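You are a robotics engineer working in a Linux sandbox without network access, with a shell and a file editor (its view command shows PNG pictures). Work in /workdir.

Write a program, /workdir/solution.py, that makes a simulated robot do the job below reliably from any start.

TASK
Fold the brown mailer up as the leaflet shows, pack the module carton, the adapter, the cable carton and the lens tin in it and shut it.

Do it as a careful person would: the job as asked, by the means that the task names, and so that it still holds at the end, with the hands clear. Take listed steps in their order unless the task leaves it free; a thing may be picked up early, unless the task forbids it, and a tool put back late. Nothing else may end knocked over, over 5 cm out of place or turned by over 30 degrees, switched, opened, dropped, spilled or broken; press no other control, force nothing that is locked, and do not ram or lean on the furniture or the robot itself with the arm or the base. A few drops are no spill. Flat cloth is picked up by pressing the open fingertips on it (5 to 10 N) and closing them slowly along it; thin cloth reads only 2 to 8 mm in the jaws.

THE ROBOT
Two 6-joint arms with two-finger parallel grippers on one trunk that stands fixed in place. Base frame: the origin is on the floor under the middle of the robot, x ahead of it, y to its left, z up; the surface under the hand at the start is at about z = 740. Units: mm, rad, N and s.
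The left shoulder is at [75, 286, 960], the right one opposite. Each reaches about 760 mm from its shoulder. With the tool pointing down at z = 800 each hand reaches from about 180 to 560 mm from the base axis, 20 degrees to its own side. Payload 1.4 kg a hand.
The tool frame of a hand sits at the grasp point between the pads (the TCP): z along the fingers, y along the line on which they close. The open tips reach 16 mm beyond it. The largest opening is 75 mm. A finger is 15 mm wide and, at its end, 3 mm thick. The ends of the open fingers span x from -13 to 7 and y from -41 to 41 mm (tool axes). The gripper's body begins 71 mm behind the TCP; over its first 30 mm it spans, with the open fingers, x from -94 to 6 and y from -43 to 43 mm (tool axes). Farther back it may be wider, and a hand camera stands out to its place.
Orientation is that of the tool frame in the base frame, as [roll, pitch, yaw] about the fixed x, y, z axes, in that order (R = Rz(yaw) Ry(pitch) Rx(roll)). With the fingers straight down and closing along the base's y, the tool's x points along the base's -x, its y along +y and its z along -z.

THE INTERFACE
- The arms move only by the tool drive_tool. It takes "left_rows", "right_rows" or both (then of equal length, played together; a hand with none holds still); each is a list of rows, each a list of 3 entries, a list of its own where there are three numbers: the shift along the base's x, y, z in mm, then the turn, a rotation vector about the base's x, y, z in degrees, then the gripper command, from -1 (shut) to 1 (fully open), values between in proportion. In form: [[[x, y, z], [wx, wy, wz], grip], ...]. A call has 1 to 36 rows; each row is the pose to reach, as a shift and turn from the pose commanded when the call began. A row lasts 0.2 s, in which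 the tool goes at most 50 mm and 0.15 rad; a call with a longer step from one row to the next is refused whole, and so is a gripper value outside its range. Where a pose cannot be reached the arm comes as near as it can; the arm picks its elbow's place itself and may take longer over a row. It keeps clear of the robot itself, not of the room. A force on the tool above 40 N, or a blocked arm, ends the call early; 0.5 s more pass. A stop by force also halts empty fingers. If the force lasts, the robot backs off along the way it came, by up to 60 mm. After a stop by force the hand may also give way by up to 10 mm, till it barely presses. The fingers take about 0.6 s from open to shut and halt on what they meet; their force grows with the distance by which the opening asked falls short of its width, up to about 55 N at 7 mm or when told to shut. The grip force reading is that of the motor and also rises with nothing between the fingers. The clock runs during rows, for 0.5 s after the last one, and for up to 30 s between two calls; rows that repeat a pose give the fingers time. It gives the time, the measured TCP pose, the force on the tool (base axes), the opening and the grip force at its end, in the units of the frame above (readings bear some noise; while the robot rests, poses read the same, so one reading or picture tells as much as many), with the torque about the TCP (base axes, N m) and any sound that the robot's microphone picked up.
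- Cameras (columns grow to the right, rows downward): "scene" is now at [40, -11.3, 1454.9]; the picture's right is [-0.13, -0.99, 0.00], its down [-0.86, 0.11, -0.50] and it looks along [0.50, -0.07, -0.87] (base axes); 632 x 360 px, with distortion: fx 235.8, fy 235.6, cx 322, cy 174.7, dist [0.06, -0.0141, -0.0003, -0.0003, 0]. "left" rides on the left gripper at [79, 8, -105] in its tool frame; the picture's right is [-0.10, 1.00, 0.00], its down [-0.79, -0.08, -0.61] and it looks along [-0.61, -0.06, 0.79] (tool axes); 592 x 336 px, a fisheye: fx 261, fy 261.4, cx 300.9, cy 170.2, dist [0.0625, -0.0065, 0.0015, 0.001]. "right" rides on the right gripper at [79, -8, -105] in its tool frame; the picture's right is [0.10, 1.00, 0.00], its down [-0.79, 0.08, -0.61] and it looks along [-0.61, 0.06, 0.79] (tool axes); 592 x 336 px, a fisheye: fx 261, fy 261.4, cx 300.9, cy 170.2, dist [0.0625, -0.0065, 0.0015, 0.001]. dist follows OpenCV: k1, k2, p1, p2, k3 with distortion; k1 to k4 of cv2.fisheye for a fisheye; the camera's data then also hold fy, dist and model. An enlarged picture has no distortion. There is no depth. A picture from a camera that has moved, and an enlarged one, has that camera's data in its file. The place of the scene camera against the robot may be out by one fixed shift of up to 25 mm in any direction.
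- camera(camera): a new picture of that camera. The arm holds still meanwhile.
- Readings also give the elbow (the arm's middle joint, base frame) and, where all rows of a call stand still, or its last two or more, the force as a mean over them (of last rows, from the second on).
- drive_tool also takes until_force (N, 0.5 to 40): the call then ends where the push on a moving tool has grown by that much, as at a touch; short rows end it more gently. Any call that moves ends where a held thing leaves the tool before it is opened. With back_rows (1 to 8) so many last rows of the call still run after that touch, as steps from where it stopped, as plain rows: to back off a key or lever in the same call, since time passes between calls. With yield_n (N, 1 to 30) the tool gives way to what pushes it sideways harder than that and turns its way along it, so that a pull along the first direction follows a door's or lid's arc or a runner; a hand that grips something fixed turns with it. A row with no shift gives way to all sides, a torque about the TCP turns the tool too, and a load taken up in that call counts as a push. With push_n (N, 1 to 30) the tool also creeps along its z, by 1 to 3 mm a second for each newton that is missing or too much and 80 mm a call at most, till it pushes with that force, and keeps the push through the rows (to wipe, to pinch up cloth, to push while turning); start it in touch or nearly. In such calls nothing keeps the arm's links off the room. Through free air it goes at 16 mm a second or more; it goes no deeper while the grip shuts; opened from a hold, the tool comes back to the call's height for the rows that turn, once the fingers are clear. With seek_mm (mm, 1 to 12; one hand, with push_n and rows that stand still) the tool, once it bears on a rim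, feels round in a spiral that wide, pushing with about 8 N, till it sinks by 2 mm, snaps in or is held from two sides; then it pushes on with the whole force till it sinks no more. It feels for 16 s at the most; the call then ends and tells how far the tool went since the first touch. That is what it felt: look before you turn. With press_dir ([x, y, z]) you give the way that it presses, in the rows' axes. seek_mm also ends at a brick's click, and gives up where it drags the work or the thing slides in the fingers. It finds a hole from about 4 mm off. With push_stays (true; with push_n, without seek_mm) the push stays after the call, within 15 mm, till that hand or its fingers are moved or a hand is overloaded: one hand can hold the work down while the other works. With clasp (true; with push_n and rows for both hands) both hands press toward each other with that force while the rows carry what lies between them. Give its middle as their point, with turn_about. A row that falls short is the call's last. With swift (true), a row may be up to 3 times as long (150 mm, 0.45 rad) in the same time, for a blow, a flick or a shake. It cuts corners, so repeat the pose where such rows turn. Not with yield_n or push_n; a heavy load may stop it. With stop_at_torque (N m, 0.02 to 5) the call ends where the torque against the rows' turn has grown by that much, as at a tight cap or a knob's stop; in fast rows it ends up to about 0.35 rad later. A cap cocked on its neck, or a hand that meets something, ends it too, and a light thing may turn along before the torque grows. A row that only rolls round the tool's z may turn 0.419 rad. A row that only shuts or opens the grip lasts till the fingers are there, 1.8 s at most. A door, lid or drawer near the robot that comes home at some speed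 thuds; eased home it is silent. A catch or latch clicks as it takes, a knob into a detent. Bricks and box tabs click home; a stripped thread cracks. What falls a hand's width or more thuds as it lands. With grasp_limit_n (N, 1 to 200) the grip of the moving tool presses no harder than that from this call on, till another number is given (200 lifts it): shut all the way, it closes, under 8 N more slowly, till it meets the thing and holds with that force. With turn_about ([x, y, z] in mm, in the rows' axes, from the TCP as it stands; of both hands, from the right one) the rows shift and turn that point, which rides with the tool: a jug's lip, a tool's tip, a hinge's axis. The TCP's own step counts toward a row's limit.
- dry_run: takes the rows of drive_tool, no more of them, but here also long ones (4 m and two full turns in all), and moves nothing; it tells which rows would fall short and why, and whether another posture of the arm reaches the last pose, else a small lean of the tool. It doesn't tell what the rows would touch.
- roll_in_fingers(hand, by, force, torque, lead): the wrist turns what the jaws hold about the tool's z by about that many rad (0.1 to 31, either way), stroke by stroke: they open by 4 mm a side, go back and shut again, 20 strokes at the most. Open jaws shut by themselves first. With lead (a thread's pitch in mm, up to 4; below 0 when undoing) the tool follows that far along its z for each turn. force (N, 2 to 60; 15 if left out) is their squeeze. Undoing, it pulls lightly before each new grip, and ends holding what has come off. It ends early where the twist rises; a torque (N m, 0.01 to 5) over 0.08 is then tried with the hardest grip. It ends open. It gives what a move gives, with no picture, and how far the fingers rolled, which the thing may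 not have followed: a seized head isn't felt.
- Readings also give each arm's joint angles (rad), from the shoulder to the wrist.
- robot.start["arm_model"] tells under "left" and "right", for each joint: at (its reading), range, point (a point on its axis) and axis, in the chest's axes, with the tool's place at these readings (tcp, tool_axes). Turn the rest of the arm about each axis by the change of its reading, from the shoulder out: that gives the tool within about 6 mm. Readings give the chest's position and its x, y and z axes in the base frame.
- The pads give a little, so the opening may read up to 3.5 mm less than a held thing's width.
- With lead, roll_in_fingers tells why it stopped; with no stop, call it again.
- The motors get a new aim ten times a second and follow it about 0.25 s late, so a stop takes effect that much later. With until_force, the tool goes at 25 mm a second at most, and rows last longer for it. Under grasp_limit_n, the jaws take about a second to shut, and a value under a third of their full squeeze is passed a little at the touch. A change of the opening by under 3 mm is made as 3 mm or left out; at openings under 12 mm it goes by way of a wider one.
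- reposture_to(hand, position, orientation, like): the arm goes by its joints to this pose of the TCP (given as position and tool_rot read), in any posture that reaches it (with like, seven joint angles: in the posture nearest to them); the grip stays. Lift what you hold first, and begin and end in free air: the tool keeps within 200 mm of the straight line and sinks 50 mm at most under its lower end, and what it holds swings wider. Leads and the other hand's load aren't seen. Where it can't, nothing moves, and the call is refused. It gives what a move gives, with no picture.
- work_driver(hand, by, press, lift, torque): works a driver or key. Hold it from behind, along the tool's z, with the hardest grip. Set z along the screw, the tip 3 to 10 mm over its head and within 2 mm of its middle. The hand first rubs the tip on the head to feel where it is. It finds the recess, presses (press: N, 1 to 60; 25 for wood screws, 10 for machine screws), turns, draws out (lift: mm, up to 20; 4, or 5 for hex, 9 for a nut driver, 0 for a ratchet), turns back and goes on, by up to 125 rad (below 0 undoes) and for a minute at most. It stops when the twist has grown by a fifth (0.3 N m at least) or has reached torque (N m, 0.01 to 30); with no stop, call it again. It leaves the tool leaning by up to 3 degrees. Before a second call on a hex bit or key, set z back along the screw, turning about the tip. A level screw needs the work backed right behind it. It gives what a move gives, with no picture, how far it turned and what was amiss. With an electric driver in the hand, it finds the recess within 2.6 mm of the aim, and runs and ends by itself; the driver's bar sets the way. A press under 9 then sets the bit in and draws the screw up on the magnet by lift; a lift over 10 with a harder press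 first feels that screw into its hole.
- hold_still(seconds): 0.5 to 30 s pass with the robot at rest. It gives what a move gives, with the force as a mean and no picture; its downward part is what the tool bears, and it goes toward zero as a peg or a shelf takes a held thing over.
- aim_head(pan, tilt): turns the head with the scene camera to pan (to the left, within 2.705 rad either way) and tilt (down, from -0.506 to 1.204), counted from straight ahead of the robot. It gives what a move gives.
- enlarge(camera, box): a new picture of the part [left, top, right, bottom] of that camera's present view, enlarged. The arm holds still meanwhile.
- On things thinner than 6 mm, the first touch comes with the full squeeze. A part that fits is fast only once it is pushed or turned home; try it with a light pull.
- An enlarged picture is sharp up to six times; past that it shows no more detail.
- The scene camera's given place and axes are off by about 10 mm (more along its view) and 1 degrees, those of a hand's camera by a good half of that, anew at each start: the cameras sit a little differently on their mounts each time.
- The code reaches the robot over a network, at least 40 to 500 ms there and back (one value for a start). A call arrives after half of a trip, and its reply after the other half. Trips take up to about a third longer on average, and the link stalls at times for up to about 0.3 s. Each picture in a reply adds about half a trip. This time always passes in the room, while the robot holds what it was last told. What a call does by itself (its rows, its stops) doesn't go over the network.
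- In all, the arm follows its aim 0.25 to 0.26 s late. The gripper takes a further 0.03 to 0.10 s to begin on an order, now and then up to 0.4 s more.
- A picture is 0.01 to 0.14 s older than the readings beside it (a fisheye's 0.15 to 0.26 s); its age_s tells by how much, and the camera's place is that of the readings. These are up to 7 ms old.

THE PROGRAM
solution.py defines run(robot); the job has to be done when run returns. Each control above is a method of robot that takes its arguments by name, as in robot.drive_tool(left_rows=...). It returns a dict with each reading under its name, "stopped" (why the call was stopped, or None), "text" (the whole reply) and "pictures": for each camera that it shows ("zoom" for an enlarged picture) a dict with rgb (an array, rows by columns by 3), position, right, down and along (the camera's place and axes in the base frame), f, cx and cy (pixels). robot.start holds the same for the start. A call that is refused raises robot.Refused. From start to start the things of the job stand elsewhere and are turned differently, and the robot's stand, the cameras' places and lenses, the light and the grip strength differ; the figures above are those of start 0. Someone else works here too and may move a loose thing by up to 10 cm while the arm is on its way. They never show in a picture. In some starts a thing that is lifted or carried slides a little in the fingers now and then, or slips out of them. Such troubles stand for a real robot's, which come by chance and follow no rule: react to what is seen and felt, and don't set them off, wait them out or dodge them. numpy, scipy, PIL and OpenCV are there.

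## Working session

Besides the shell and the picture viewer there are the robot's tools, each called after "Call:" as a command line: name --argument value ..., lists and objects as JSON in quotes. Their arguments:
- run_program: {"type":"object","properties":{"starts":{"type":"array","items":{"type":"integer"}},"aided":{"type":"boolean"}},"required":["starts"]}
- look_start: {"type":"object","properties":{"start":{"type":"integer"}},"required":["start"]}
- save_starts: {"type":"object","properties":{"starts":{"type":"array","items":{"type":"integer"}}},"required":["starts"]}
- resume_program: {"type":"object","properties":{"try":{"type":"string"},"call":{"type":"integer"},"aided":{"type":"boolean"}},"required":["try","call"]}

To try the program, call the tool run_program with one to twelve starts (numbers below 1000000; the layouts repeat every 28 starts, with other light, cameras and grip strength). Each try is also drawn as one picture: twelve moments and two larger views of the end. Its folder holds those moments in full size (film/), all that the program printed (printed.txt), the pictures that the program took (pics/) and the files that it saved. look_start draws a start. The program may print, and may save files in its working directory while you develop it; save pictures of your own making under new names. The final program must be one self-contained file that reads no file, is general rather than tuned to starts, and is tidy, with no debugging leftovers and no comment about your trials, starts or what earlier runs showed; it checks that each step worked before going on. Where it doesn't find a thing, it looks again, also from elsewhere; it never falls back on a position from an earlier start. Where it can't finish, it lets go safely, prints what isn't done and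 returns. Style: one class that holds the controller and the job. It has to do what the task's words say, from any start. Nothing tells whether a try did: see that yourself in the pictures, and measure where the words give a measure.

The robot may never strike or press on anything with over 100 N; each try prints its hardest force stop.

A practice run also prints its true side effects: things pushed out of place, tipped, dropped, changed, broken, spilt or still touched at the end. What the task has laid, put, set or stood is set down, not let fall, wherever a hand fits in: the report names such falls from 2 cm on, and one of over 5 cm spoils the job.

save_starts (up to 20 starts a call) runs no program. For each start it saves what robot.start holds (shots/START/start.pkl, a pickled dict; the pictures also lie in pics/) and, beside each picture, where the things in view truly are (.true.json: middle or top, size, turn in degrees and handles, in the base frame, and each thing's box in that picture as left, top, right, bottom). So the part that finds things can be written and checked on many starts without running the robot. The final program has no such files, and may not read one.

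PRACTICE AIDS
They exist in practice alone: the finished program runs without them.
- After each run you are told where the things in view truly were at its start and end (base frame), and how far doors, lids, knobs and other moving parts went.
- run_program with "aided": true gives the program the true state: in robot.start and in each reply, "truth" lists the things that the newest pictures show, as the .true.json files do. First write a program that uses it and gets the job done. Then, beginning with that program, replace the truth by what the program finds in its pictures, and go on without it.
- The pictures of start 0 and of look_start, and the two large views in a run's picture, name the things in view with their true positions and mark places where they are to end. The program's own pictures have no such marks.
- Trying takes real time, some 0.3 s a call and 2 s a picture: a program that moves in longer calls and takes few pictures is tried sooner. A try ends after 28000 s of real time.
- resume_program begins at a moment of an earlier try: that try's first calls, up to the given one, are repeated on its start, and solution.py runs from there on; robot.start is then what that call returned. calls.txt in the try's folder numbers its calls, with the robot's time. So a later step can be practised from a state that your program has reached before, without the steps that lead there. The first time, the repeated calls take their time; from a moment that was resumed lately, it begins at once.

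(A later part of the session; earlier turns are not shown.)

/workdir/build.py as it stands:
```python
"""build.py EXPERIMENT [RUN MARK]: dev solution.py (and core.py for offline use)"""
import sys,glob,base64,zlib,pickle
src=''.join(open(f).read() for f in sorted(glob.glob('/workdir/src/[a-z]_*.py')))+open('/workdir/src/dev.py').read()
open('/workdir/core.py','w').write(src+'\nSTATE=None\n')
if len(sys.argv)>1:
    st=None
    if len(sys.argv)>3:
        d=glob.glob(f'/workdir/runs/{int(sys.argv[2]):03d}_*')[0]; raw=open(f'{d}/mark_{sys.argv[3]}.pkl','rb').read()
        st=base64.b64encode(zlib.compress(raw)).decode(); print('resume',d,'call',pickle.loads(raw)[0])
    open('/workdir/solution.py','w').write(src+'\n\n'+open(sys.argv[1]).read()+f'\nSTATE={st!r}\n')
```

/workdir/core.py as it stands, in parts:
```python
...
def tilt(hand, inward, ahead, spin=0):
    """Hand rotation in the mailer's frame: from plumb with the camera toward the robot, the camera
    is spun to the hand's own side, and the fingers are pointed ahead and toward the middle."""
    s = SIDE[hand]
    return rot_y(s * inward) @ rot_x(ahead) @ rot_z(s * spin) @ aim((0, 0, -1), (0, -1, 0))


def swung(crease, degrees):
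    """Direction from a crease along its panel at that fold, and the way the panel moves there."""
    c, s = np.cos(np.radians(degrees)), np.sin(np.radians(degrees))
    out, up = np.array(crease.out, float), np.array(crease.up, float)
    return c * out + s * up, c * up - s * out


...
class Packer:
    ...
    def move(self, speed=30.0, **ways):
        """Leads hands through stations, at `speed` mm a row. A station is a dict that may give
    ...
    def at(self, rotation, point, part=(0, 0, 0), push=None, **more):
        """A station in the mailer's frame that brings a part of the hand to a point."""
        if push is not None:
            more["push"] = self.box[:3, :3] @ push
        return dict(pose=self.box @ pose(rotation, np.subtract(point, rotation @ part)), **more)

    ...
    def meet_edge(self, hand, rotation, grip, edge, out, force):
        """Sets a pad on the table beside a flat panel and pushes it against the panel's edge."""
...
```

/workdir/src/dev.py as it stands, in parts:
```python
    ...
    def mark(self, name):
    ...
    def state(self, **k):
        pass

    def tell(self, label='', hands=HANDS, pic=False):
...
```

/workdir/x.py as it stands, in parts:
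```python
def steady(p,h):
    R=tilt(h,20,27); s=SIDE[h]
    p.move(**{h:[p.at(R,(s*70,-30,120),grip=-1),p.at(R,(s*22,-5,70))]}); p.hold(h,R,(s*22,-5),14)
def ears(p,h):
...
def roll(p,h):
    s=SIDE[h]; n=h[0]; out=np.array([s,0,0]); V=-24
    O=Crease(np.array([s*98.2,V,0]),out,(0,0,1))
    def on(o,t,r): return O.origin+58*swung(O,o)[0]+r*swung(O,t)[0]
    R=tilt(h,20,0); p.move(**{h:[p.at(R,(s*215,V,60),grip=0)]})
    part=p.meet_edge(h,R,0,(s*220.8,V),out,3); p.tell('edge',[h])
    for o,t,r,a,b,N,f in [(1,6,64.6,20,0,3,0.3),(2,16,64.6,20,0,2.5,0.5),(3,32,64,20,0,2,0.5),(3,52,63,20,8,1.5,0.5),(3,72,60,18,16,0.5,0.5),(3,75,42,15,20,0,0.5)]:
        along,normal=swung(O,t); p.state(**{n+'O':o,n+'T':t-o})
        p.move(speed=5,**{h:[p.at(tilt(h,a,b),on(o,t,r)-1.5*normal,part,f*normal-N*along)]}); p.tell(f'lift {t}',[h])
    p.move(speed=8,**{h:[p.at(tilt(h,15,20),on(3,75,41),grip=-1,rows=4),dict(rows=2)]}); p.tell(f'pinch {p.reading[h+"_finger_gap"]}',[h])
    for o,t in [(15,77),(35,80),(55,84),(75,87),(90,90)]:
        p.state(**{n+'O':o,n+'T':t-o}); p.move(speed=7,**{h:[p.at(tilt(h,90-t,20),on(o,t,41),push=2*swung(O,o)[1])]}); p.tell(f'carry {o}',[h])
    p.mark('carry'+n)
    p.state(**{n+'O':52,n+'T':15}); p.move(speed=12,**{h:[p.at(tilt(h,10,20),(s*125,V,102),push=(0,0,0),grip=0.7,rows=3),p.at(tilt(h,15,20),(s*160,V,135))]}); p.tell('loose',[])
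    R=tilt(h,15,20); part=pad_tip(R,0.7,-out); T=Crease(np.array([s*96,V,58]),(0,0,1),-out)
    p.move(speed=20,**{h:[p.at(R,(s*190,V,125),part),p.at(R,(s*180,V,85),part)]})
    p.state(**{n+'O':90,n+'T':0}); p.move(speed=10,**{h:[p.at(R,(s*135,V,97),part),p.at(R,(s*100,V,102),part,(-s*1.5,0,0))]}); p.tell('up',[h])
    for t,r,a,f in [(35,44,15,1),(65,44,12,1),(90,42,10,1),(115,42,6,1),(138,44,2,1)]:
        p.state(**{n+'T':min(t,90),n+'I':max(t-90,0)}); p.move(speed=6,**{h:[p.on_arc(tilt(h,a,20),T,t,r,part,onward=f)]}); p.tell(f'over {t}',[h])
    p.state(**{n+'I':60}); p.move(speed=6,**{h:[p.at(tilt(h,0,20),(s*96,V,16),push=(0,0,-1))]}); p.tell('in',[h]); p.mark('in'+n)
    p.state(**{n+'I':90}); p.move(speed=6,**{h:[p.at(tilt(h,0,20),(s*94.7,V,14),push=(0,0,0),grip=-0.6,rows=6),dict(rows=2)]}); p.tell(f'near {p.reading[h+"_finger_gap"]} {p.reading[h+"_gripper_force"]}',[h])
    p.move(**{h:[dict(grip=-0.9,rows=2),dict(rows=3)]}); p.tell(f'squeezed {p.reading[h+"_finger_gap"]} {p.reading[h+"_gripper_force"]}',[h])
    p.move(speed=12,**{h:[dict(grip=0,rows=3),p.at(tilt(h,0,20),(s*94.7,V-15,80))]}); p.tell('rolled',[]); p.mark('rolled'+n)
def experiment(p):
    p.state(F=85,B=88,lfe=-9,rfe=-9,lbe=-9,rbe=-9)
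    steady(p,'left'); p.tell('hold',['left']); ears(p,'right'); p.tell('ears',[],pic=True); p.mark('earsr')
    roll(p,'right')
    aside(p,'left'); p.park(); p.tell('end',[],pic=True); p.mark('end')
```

```bash
cd /workdir && python3 - <<'E'
s=open('x.py').read()
a=s.index("    R=tilt(h,20,0); p.move(**{h:[p.at(R,(s*215"); b=s.index("    p.move(speed=8,**{h:[p.at(tilt(h,15,20),on(3,75,41)")
s=s[:a]+'''    R=tilt(h,10,0); p.move(**{h:[p.at(R,(s*215,V,60),grip=0)]})
    part=p.meet_edge(h,R,0,(s*220.8,V),out,5); p.tell('edge',[h])
    for o,t,r,N,f in [(1,6,64.6,5,0.3),(3,16,64.6,5,0.5),(5,32,64,4.5,0.5),(5,50,63,3.5,0.5),(5,65,62,2.5,0.5)]:
        along,normal=swung(O,t); p.state(**{n+'O':o,n+'T':t-o})
        p.move(speed=4,**{h:[p.at(R,on(o,t,r)-1.5*normal,part,f*normal-N*along)]}); p.tell(f'lift {t}',[h])
    R=tilt(h,22,0); p.state(**{n+'O':0,n+'T':30})
    p.move(speed=12,**{h:[p.at(R,(s*225,V,52),part,(0,0,0)),p.at(R,(s*235,V,20),part),p.at(R,(s*225,V,5),part)]}); p.tell('set',[]); p.mark('set'+n)
    for u,w,a,b,t in [(209,7,22,0,32),(187,30,20,10,55),(169,41,15,20,75)]:
        p.state(**{n+'T':t}); p.move(speed=7,**{h:[p.at(tilt(h,a,b),(s*u,V,w),part,(-s*1.5,0,0))]}); p.tell(f'under {t}',[h])
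'''+s[b:]
s=s.replace("p.at(tilt(h,15,20),on(3,75,41),grip=-1","p.at(tilt(h,15,20),on(3,75,41),push=(0,0,0),grip=-1")
s=s.replace("""    steady(p,'left'); p.tell('hold',['left']); ears(p,'right'); p.tell('ears',[],pic=True); p.mark('earsr')\n""","    p.state(rfe=85,rbe=78)\n")
open('x.py','w').write(s)
E
python3 build.py x.py 26 earsr && python3 fake.py | cut -c1-170
```

```text
resume /workdir/runs/026_start4 call 110
ok 33
```

Call:
resume_program --try "runs/026_start4" --call 110 --aided true

```text
start 4: the program ran to its end; ended at 294 s after 34 calls; force stops 0; side effects: none; picture: runs/027_start4/film.png
truly, at the start (base frame, mm): brown mailer middle [469.0, -13.0, 741.0], turned -95.0 degrees; module carton middle [560.0, 412.0, 752.0], turned -91.0 degrees; brown mailer inside top [473.0, -14.0, 743.0], turned -95.0 degrees; adapter middle [460.0, 298.0, 749.0], turned -128.0 degrees; cable carton middle [516.0, -383.0, 748.0], turned 75.0 degrees; lens tin middle [606.0, -279.0, 750.0], turned -121.0 degrees; brown mailer left front ear middle [395.0, 113.0, 741.0], turned to -0.0 degrees (shut 90.0, open 0.0); brown mailer left inner wall middle [486.0, 177.0, 741.0], turned to 0.0 degrees (shut 90.0, open 0.0); brown mailer left wall top middle [483.0, 146.0, 741.0], turned to 0.0 degrees (shut 90.0, open 0.0); brown mailer left outer wall middle [480.0, 114.0, 741.0], turned to -0.0 degrees (shut 90.0, open 0.0); brown mailer front wall middle [384.0, -6.0, 741.0], turned to 0.0 degrees (shut 90.0, open 0.0); brown mailer left back ear middle [563.0, 98.0, 741.0], turned to 0.0 degrees (shut 90.0, open 0.0); brown mailer back wall middle [554.0, -21.0, 741.0], turned to -0.0 degrees (shut 90.0, open 0.0); brown mailer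 right front ear middle [374.0, -125.0, 741.0], turned to -0.0 degrees (shut 90.0, open 0.0); brown mailer left lid wing middle [648.0, 79.0, 741.0], turned to 0.0 degrees (shut 90.0, open 0.0); brown mailer right inner wall middle [451.0, -204.0, 741.0], turned to 0.0 degrees (shut 90.0, open 0.0)
truly, at the end (base frame, mm): brown mailer middle [418.0, -16.0, 741.0], turned -89.0 degrees; module carton middle [560.0, 412.0, 752.0], turned -91.0 degrees; brown mailer inside top [422.0, -16.0, 743.0], turned -89.0 degrees; adapter middle [460.0, 298.0, 749.0], turned -128.0 degrees; cable carton middle [516.0, -383.0, 748.0], turned 75.0 degrees; lens tin middle [606.0, -279.0, 750.0], turned -121.0 degrees; power lead middle [455.0, 507.0, 742.0]; brown mailer right wall top middle [420.0, -151.0, 790.0], turned to 33.2 degrees (shut 90.0, open 0.0); brown mailer right inner wall middle [419.0, -126.0, 807.0], turned to 67.7 degrees (shut 90.0, open 0.0); brown mailer left inner wall middle [415.0, 176.0, 743.0], turned to 0.1 degrees (shut 90.0, open 0.0); power lead middle [455.0, 602.0, 742.0]; brown mailer right front ear middle [383.0, -114.0, 773.0], turned to 84.9 degrees (shut 90.0, open 0.0); brown mailer left front ear middle [351.0, 103.0, 768.0], turned to -9.0 degrees (shut 90.0, open 0.0); brown mailer right outer wall middle [419.0, -133.0, 764.0], turned to 51.5 degrees (shut 90.0, open 0.0); brown mailer right lid wing middle [488.0, -123.0, 855.0], turned to 0.1 degrees (shut 90.0, open 0.0); brown mailer left wall top middle [416.0, 144.0, 742.0], turned to 0.4 degrees (shut 90.0, open 0.0)
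truly, parts that move: brown mailer left front ear turns from 90 (shut) to 0 (open) degrees: -0 at the start, -9.1 to -0 on the way, -9 at the end; brown mailer left inner wall turns from 90 (shut) to 0 (open) degrees: 0 at the start, 0 to 0.1 on the way, 0.1 at the end; brown mailer left wall top turns from 90 (shut) to 0 (open) degrees: 0 at the start, 0 to 0.5 on the way, 0.4 at the end; brown mailer left outer wall turns from 90 (shut) to 0 (open) degrees: -0 at the start, -0 to 0.7 on the way, 0.6 at the end; brown mailer front wall turns from 90 (shut) to 0 (open) degrees: 0 at the start, 0 to 84.9 on the way, 80.9 at the end; brown mailer left back ear turns from 90 (shut) to 0 (open) degrees: 0 at the start, -8.9 to 0 on the way, -8.8 at the end; brown mailer back wall turns from 90 (shut) to 0 (open) degrees: -0 at the start, -0 to 86.3 on the way, 80.9 at the end; brown mailer right front ear turns from 90 (shut) to 0 (open) degrees: -0 at the start, -9.1 to 148.2 on the way, 84.9 at the end
[113] edge:  | r at[202,-25,1] err[0,-1,-1] F[5,-6,3]
[114] lift 6: rI=2 rO=2 rT=2 | r at[201,-25,10] err[-1,-1,1] F[6,-1,-1]
[115] lift 16: rI=5 rO=5 rT=5 | r at[200,-25,22] err[0,-1,0] F[5,-4,0]
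[116] lift 32: rI=9 rO=8 rT=10 | r at[194,-25,39] err[2,-1,-2] F[4,0,0]
[117] lift 50: rI=14 rO=12 rT=15 | r at[186,-25,54] err[7,-1,-2] F[5,-2,0]
[118] lift 65: rO=9 rT=30 | r at[177,-26,60] err[12,-2,-3] F[4,0,0]
[119] set: B=80 F=78 L=6 lbe=-9 lfe=-9 rI=-1 rO=0 rT=9 rfe=85
MARK setr call 119 clock 248.0
[120] under 32:  | r at[201,-26,10] err[10,-2,-4] F[4,0,0]
[121] under 55: rI=10 rO=7 rT=28 | r at[177,-23,36] err[8,1,-1] F[2,4,0]
[122] under 75: rI=13 rO=15 rT=43 | r at[150,-20,47] err[-1,4,1] F[2,3,0]
[123] pinch 2.1: rI=11 rT=48 | r at[165,-20,44] err[-1,4,2] F[-1,1,0]
[124] carry 15: rI=7 rO=29 rT=39 box[418,-15,742] -89 t0 | r at[157,-20,58] err[-6,4,3] F[3,-5,-3]
[125] carry 35: rI=2 rO=50 rT=25 box[418,-16,741] -89 t0 | r at[143,-20,75] err[-10,4,1] F[1,-5,-5]
[126] carry 55: rI=-1 rO=66 rT=17 rbe=83 box[418,-16,742] -89 t0 | r at[126,-20,84] err[-9,4,-4] F[0,0,-7]
[127] carry 75: rI=-4 rO=78 rT=12 rbe=86 box[419,-16,742] -89 t1 | r at[110,-20,90] err[-5,4,-7] F[6,-6,-6]
[128] carry 90: rI=-5 rO=87 rT=10 rbe=89 rfe=89 box[418,-16,742] -89 t0 | r at[99,-22,90] err[0,2,-9] F[3,-3,-5]
MARK carryr call 128 clock 261.7
[129] loose: B=79 F=78 lbe=-9 lfe=-9 rI=1 rT=24 rfe=85 box[418,-16,741] -89 t0
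[131] up: rO=79 rT=30 rbe=86 rfe=86 | r at[127,-24,95] err[-4,0,1] F[2,-2,0]
[132] over 35: rI=5 rO=89 rT=37 rbe=89 rfe=89 | r at[102,-24,88] err[-1,0,1] F[1,-1,1]
[133] over 65: rI=13 rO=92 rT=55 rbe=96 rfe=96 | r at[86,-24,72] err[-2,0,0] F[2,-3,5]
[134] over 90: rI=27 rT=62 rbe=98 rfe=98 | r at[83,-24,57] err[-3,0,3] F[1,-1,3]
[135] over 115: rI=52 rT=65 | r at[87,-24,40] err[-3,0,2] F[5,-4,4]
[136] over 138: rI=71 rT=62 | r at[92,-20,31] err[-6,4,6] F[-1,2,3]
[137] in: rI=82 rT=59 rbe=94 rfe=94 | r at[89,-20,20] err[-7,4,4] F[2,-1,3]
MARK inr call 137 clock 277.4
[138] near 16.8 20.0: F=80 rI=113 rO=90 rT=55 rbe=89 rfe=89 | r at[92,-20,18] err[-3,4,4] F[2,-2,3]
[139] squeezed 8.3 49.4: B=81 rI=123 rT=57 | r at[95,-20,18] err[1,4,4] F[2,0,4]
[140] rolled: B=81 F=81 lfe=-9 rI=68 rO=52 rT=33 rbe=80 rfe=85
MARK rolledr call 140 clock 285.7
[144] end: lfe=-9 rI=68 rO=52 rT=33 rfe=85
MARK end call 144 clock 293.1
real time 62 cpu 1
```

```bash
cd /workdir && ls && wc -l src/*.py x.py && cat src/a_head.py
```

```text
a1.py
a2.py
a3.py
a4.py
a5.py
build.py
core.py
e1.py
fake.py
g3.py
geo.py
lib.py
model.py
mont.py
off.py
opt.py
pics
reach.py
runs
shots
solution.py
src
start0
t1.py
t2.py
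tmp
v.py
x.py
  305 src/a_head.py
  255 src/b_ctl.py
   54 src/c_fold.py
   89 src/dev.py
   53 x.py
  756 total
"""Folds a roll-end mailer from its flat blank, packs four things in it and shuts it.

Lengths are in mm and angles in degrees, but for joint angles and rotation vectors (rad).
A pose is a 4x4 matrix. A hand's pose is that of its fingertips. The mailer's frame has its
origin in the middle of the floor panel, u along the front wall, v toward the lid and w up.
"""
from collections import namedtuple

import cv2
import numpy as np
from scipy.optimize import least_squares
from scipy.spatial.transform import Rotation

HANDS = ("left", "right")
SIDE = {"left": -1, "right": 1}
JOINTS = [0, 1, 3, 4, 5, 6]
TIP = 16.0
LAG = np.radians([0.2, 0.45, 0.45, 0.45, 0.4, 0.35])
STIFFNESS = np.array([80.0, 80.0, 80.0, 10.0, 10.0, 10.0])
OPENING = 76.0
CARD = 3.0

HALF_OUTLINE = [
    (0, -102.8), (5.5, -104.3), (9.5, -108.3), (11, -113.8), (95, -113.8), (95, -112.2),
    (121.6, -110.3), (146.3, -96.3), (146.3, -63), (142.8, -59.3), (142.8, -58), (156.2, -58),
    (156.2, -53.8), (218, -50.8), (218, -41), (220.8, -38.5), (220.8, -21), (218, -18.5),
    (218, 18.5), (220.8, 21), (220.8, 38.5), (218, 41), (218, 50.8), (156.2, 53.8), (156.2, 58),
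    (142.8, 58), (142.8, 59.3), (146.3, 63), (146.3, 96.5), (121.6, 110.6), (95, 112.5),
    (95, 114.7), (87.3, 114.7), (87.3, 117.3), (94.8, 118.4), (102.8, 122.2), (110.6, 128.2),
    (120.2, 138.6), (127.4, 148.8), (135.6, 163.4), (135.6, 200.6), (87.3, 217.8), (87.3, 224.2),
    (82.3, 224.2), (82.3, 254), (80.6, 263), (76, 270), (69.6, 274.4), (61, 276.2)]
OUTLINE = np.array(HALF_OUTLINE + [(-u, v) for u, v in HALF_OUTLINE[:0:-1]], float)

Arm = namedtuple("Arm", "at limits points axes tip")
View = namedtuple("View", "rgb pose focal centre dist model")
Crease = namedtuple("Crease", "origin out up")


class Trouble(Exception):
    """A step cannot be done."""


# ---------------------------------------------------------------- poses

def turn(vector):
    return cv2.Rodrigues(np.asarray(vector, float))[0]


def turn_vector(rotation):
    return Rotation.from_matrix(rotation).as_rotvec()


def rot_x(degrees):
    return turn([np.radians(degrees), 0, 0])


def rot_y(degrees):
    return turn([0, np.radians(degrees), 0])


def rot_z(degrees):
    return turn([0, 0, np.radians(degrees)])


def pose(rotation=np.eye(3), at=(0, 0, 0)):
    matrix = np.eye(4)
    matrix[:3, :3], matrix[:3, 3] = rotation, at
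    return matrix


def invert(matrix):
    return pose(matrix[:3, :3].T, -matrix[:3, :3].T @ matrix[:3, 3])


def carry(matrix, points):
    return np.asarray(points, float) @ matrix[:3, :3].T + matrix[:3, 3]


def nudge(six):
    return pose(turn(six[3:6]), six[:3])


def gap_between(start, end):
    """Shift and rotation vector that lead from one pose to another."""
    return end[:3, 3] - start[:3, 3], turn_vector(end[:3, :3] @ start[:3, :3].T)


def blend(start, end, share):
    shift, spin = gap_between(start, end)
    return pose(turn(spin * share) @ start[:3, :3], start[:3, 3] + shift * share)


def squared(matrix):
    left, _, right = np.linalg.svd(matrix)
    return left @ right


def unit(vector):
    vector = np.asarray(vector, float)
    return vector / (np.linalg.norm(vector, axis=-1, keepdims=True) + 1e-12)


def heading(matrix):
    return np.degrees(np.arctan2(matrix[1, 0], matrix[0, 0]))


def wrap(degrees):
    return (degrees + 180) % 360 - 180


def aim(along, camera_side):
    """Hand rotation with the fingers along one direction and the camera toward another."""
    z = unit(along)
    y = unit(np.cross(z, camera_side))
    return np.column_stack([np.cross(y, z), y, z])


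def lean(degrees, toward, camera_side=None):
    """Hand rotation with the fingers off plumb, pointing to a bearing counted from v toward -u.
    The camera is level with the fingers on the robot's side, if no other side is given."""
    if camera_side is None:
        camera_side = rot_z(toward) @ (-np.sign(toward), 0, 0)
    return aim(rot_z(toward) @ rot_x(degrees) @ (0, 0, -1), camera_side)


def tilt(hand, inward, ahead, spin=0):
    """Hand rotation in the mailer's frame: from plumb with the camera toward the robot, the camera
    is spun to the hand's own side, and the fingers are pointed ahead and toward the middle."""
    s = SIDE[hand]
    return rot_y(s * inward) @ rot_x(ahead) @ rot_z(s * spin) @ aim((0, 0, -1), (0, -1, 0))


def swung(crease, degrees):
    """Direction from a crease along its panel at that fold, and the way the panel moves there."""
    c, s = np.cos(np.radians(degrees)), np.sin(np.radians(degrees))
    out, up = np.array(crease.out, float), np.array(crease.up, float)
    return c * out + s * up, c * up - s * out


def pad_tip(rotation, grip, side):
    """The end of the pad of that finger which is on the given side, in the hand's frame."""
    return np.array([0, np.sign(rotation[:, 1] @ side) * (grip + 1) * OPENING / 4, 0])


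# ---------------------------------------------------------------- arms

def make_arm(model, chest):
    tool = pose(squared(np.array(model["tool_axes"]).T), np.add(model["tcp"], chest))
    return Arm(np.array(model["at"])[JOINTS], np.array(model["range"])[JOINTS],
               np.array(model["point"])[JOINTS] + chest, unit(np.array(model["axis"])[JOINTS]),
               tool @ pose(at=(0, 0, TIP)))


def chain(arm, angles):
    """Fingertip pose, and a point on and the direction of each joint's axis."""
    link, points, axes = np.eye(4), np.empty((6, 3)), np.empty((6, 3))
    for i in range(6):
        points[i], axes[i] = carry(link, arm.points[i]), link[:3, :3] @ arm.axes[i]
        rotation = turn(arm.axes[i] * (angles[i] - arm.at[i]))
        link = link @ pose(rotation, arm.points[i] - rotation @ arm.points[i])
    return link @ arm.tip, points, axes


def forward(arm, angles):
    return chain(arm, angles)[0]


def jacobian(arm, angles):
    tip, points, axes = chain(arm, angles)
    return tip, np.vstack([np.cross(axes, tip[:3, 3] - points).T, axes.T])


def inverse(arm, goal, angles, margin=0.03):
    """Joint angles near the given ones that reach the goal, or None."""
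    weight = np.array([1, 1, 1, 200, 200, 200.0])
    low, high = arm.limits[:, 0] + margin, arm.limits[:, 1] - margin
    for _ in range(40):
        tip, jac = jacobian(arm, angles)
        error = np.concatenate(gap_between(tip, goal)) * weight
        if np.abs(error).max() < 0.05:
            return angles
        jac = jac * weight[:, None]
        step = np.linalg.solve(jac.T @ jac + 25 * np.eye(6), jac.T @ error)
        angles = np.clip(angles + step * min(1, 0.4 / np.abs(step).max()), low, high)
    return None


# ---------------------------------------------------------------- pictures

def make_view(picture):
    axes = squared(np.array([picture["right"], picture["down"], picture["along"]], float).T)
    return View(picture["rgb"], pose(axes, picture["position"]),
                np.array([picture["f"], picture.get("fy", picture["f"])]),
                np.array([picture["cx"], picture["cy"]]), picture.get("dist"), picture.get("model"))


def project(view, points, camera=None):
    """Pixels of points in the base frame."""
    local = carry(invert(view.pose if camera is None else camera), points)
    k = view.dist
    if view.model == "fisheye":
        radius = np.hypot(local[..., 0], local[..., 1]) + 1e-9
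        t = np.arctan2(radius, local[..., 2])
        bent = t * (1 + t**2 * (k[0] + t**2 * (k[1] + t**2 * (k[2] + t**2 * k[3]))))
        flat = local[..., :2] * (bent / radius)[..., None]
    else:
        flat = local[..., :2] / np.maximum(local[..., 2:], 1e-3)
        if view.model:
            r2 = np.minimum((flat**2).sum(-1, keepdims=True), 4)
            flat = flat * (1 + k[0] * r2 + k[1] * r2**2 + k[4] * r2**3)
    return flat * view.focal + view.centre


def sample(image, pixels):
    pixels = np.clip(pixels, -1e4, 1e4).astype(np.float32)
    return cv2.remap(image, pixels[..., 0], pixels[..., 1], cv2.INTER_LINEAR)


def top_view(view, corner, size, step, height):
    """The picture laid on a level plane; rows run along x and columns along y."""
    x, y = np.meshgrid(np.arange(0, size[0], step), np.arange(0, size[1], step), indexing="ij")
    grid = np.stack([x + corner[0], y + corner[1], np.full(x.shape, height)], -1)
    return sample(view.rgb, project(view, grid))


def card_map(rgb):
    """+1 on brown card, -1 on the green mat, 0 elsewhere."""
    r, g, b = np.moveaxis(rgb.astype(np.float32), -1, 0)
    total = r + g + b + 30
    brown = ((r - g) / total > 0.015) & ((g - b) / total > 0.02) & (b > 0.35 * r) & (total > 150)
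    green = ((g - r) / total > 0.03) & (g > b) & (total > 110)
    return brown.astype(np.float32) - green


def outline_marks(polygon, step=5.0):
    """Points along an anticlockwise outline, with its direction and outward normal there."""
    points, along = [], []
    for start, end in zip(polygon, np.roll(polygon, -1, 0)):
        length = np.linalg.norm(end - start)
        if length >= 7:
            count = max(1, int((length - 3) / step))
            shares = (1.5 + (length - 3) * (np.arange(count) + 0.5) / count) / length
            points += [start + (end - start) * share for share in shares]
            along += [(end - start) / length] * count
    points, along = np.array(points), np.array(along)
    zero = np.zeros(len(points))
    return np.c_[points, zero], np.c_[along, zero], np.c_[along[:, 1], -along[:, 0], zero]


def find_card_edges(view, points, along, outward, reach):
    """Looks across each expected edge for a step from card to mat."""
    pixels = project(view, points)
    tangent = project(view, points + along) - pixels
    normal = unit(np.c_[tangent[:, 1], -tangent[:, 0]])
    normal *= np.sign((normal * (project(view, points + outward) - pixels)).sum(1))[:, None]
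    steps = np.arange(-reach - 4, reach + 4.01, 0.5)
    image = cv2.GaussianBlur(view.rgb.astype(np.float32), (0, 0), 0.7)
    strip = sample(image, pixels[:, None] + normal[:, None] * steps[None, :, None])
    kind = card_map(strip)
    fall = strip[:, 6:-10, 0] - strip[:, 10:-6, 0]
    score = fall / (strip[:, 6:-10, 0] + 20) * (kind[:, 2:-14] > 0) * (kind[:, 16:] < 0)
    rows, best = np.arange(len(points)), score.argmax(1)
    found = (score[rows, best] > 0.05) & (best > 0) & (best < score.shape[1] - 1)
    best = np.clip(best, 1, score.shape[1] - 2)
    a, b, c = (fall[rows, best + k] for k in (-1, 0, 1))
    offset = steps[8:-8][best] + 0.5 * np.clip(0.5 * (a - c) / np.minimum(a - 2 * b + c, -1e-6), -1, 1)
    return found, (pixels + normal * offset[:, None])[found], normal[found]


def blank_marks(blank):
    points, along, outward = outline_marks(OUTLINE)
    return (carry(blank, points + (0, 0, CARD / 2)), along @ blank[:3, :3].T,
            outward @ blank[:3, :3].T)


def locate_camera(view, blank):
    """The camera's pose as the flat blank shows it, with the covariance of that; or None."""
    points, along, outward = blank_marks(blank)
    kind = cv2.GaussianBlur(card_map(view.rgb), (0, 0), 2)
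    probes = np.stack([points - 7 * outward, points + 7 * outward])
    swings = np.radians(np.arange(-7.5, 7.6, 1.25))

    def contrast(camera):
        inside, outside = sample(kind, project(view, probes, camera))
        return (np.maximum(inside, 0) * np.maximum(-outside, 0)).sum()

    view = view._replace(pose=max((view.pose @ pose(turn([a, b, c])) for a in swings for b in swings
                                   for c in swings[2:-2:2]), key=contrast))
    for reach in np.array([14, 10, 6, 3, 3]) * max(1, view.focal[0] / 400):
        found, pixels, normal = find_card_edges(view, points, along, outward, round(reach))
        if found.sum() < 50:
            return None

        def misfit(six):
            seen = project(view, points[found], view.pose @ nudge(six))
            return np.r_[((seen - pixels) * normal).sum(1), six[:3] * 0.03, six[3:] * 6]

        fit = least_squares(misfit, np.zeros(6), loss="cauchy", f_scale=max(0.5, reach / 6),
                            x_scale=[1, 1, 1, 0.01, 0.01, 0.01])
        view = view._replace(pose=view.pose @ nudge(fit.x))
    if np.median(np.abs(fit.fun)) > 0.5:
        return None
    return view.pose, np.linalg.inv(fit.jac.T @ fit.jac + 1e-6 * np.eye(6))
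```

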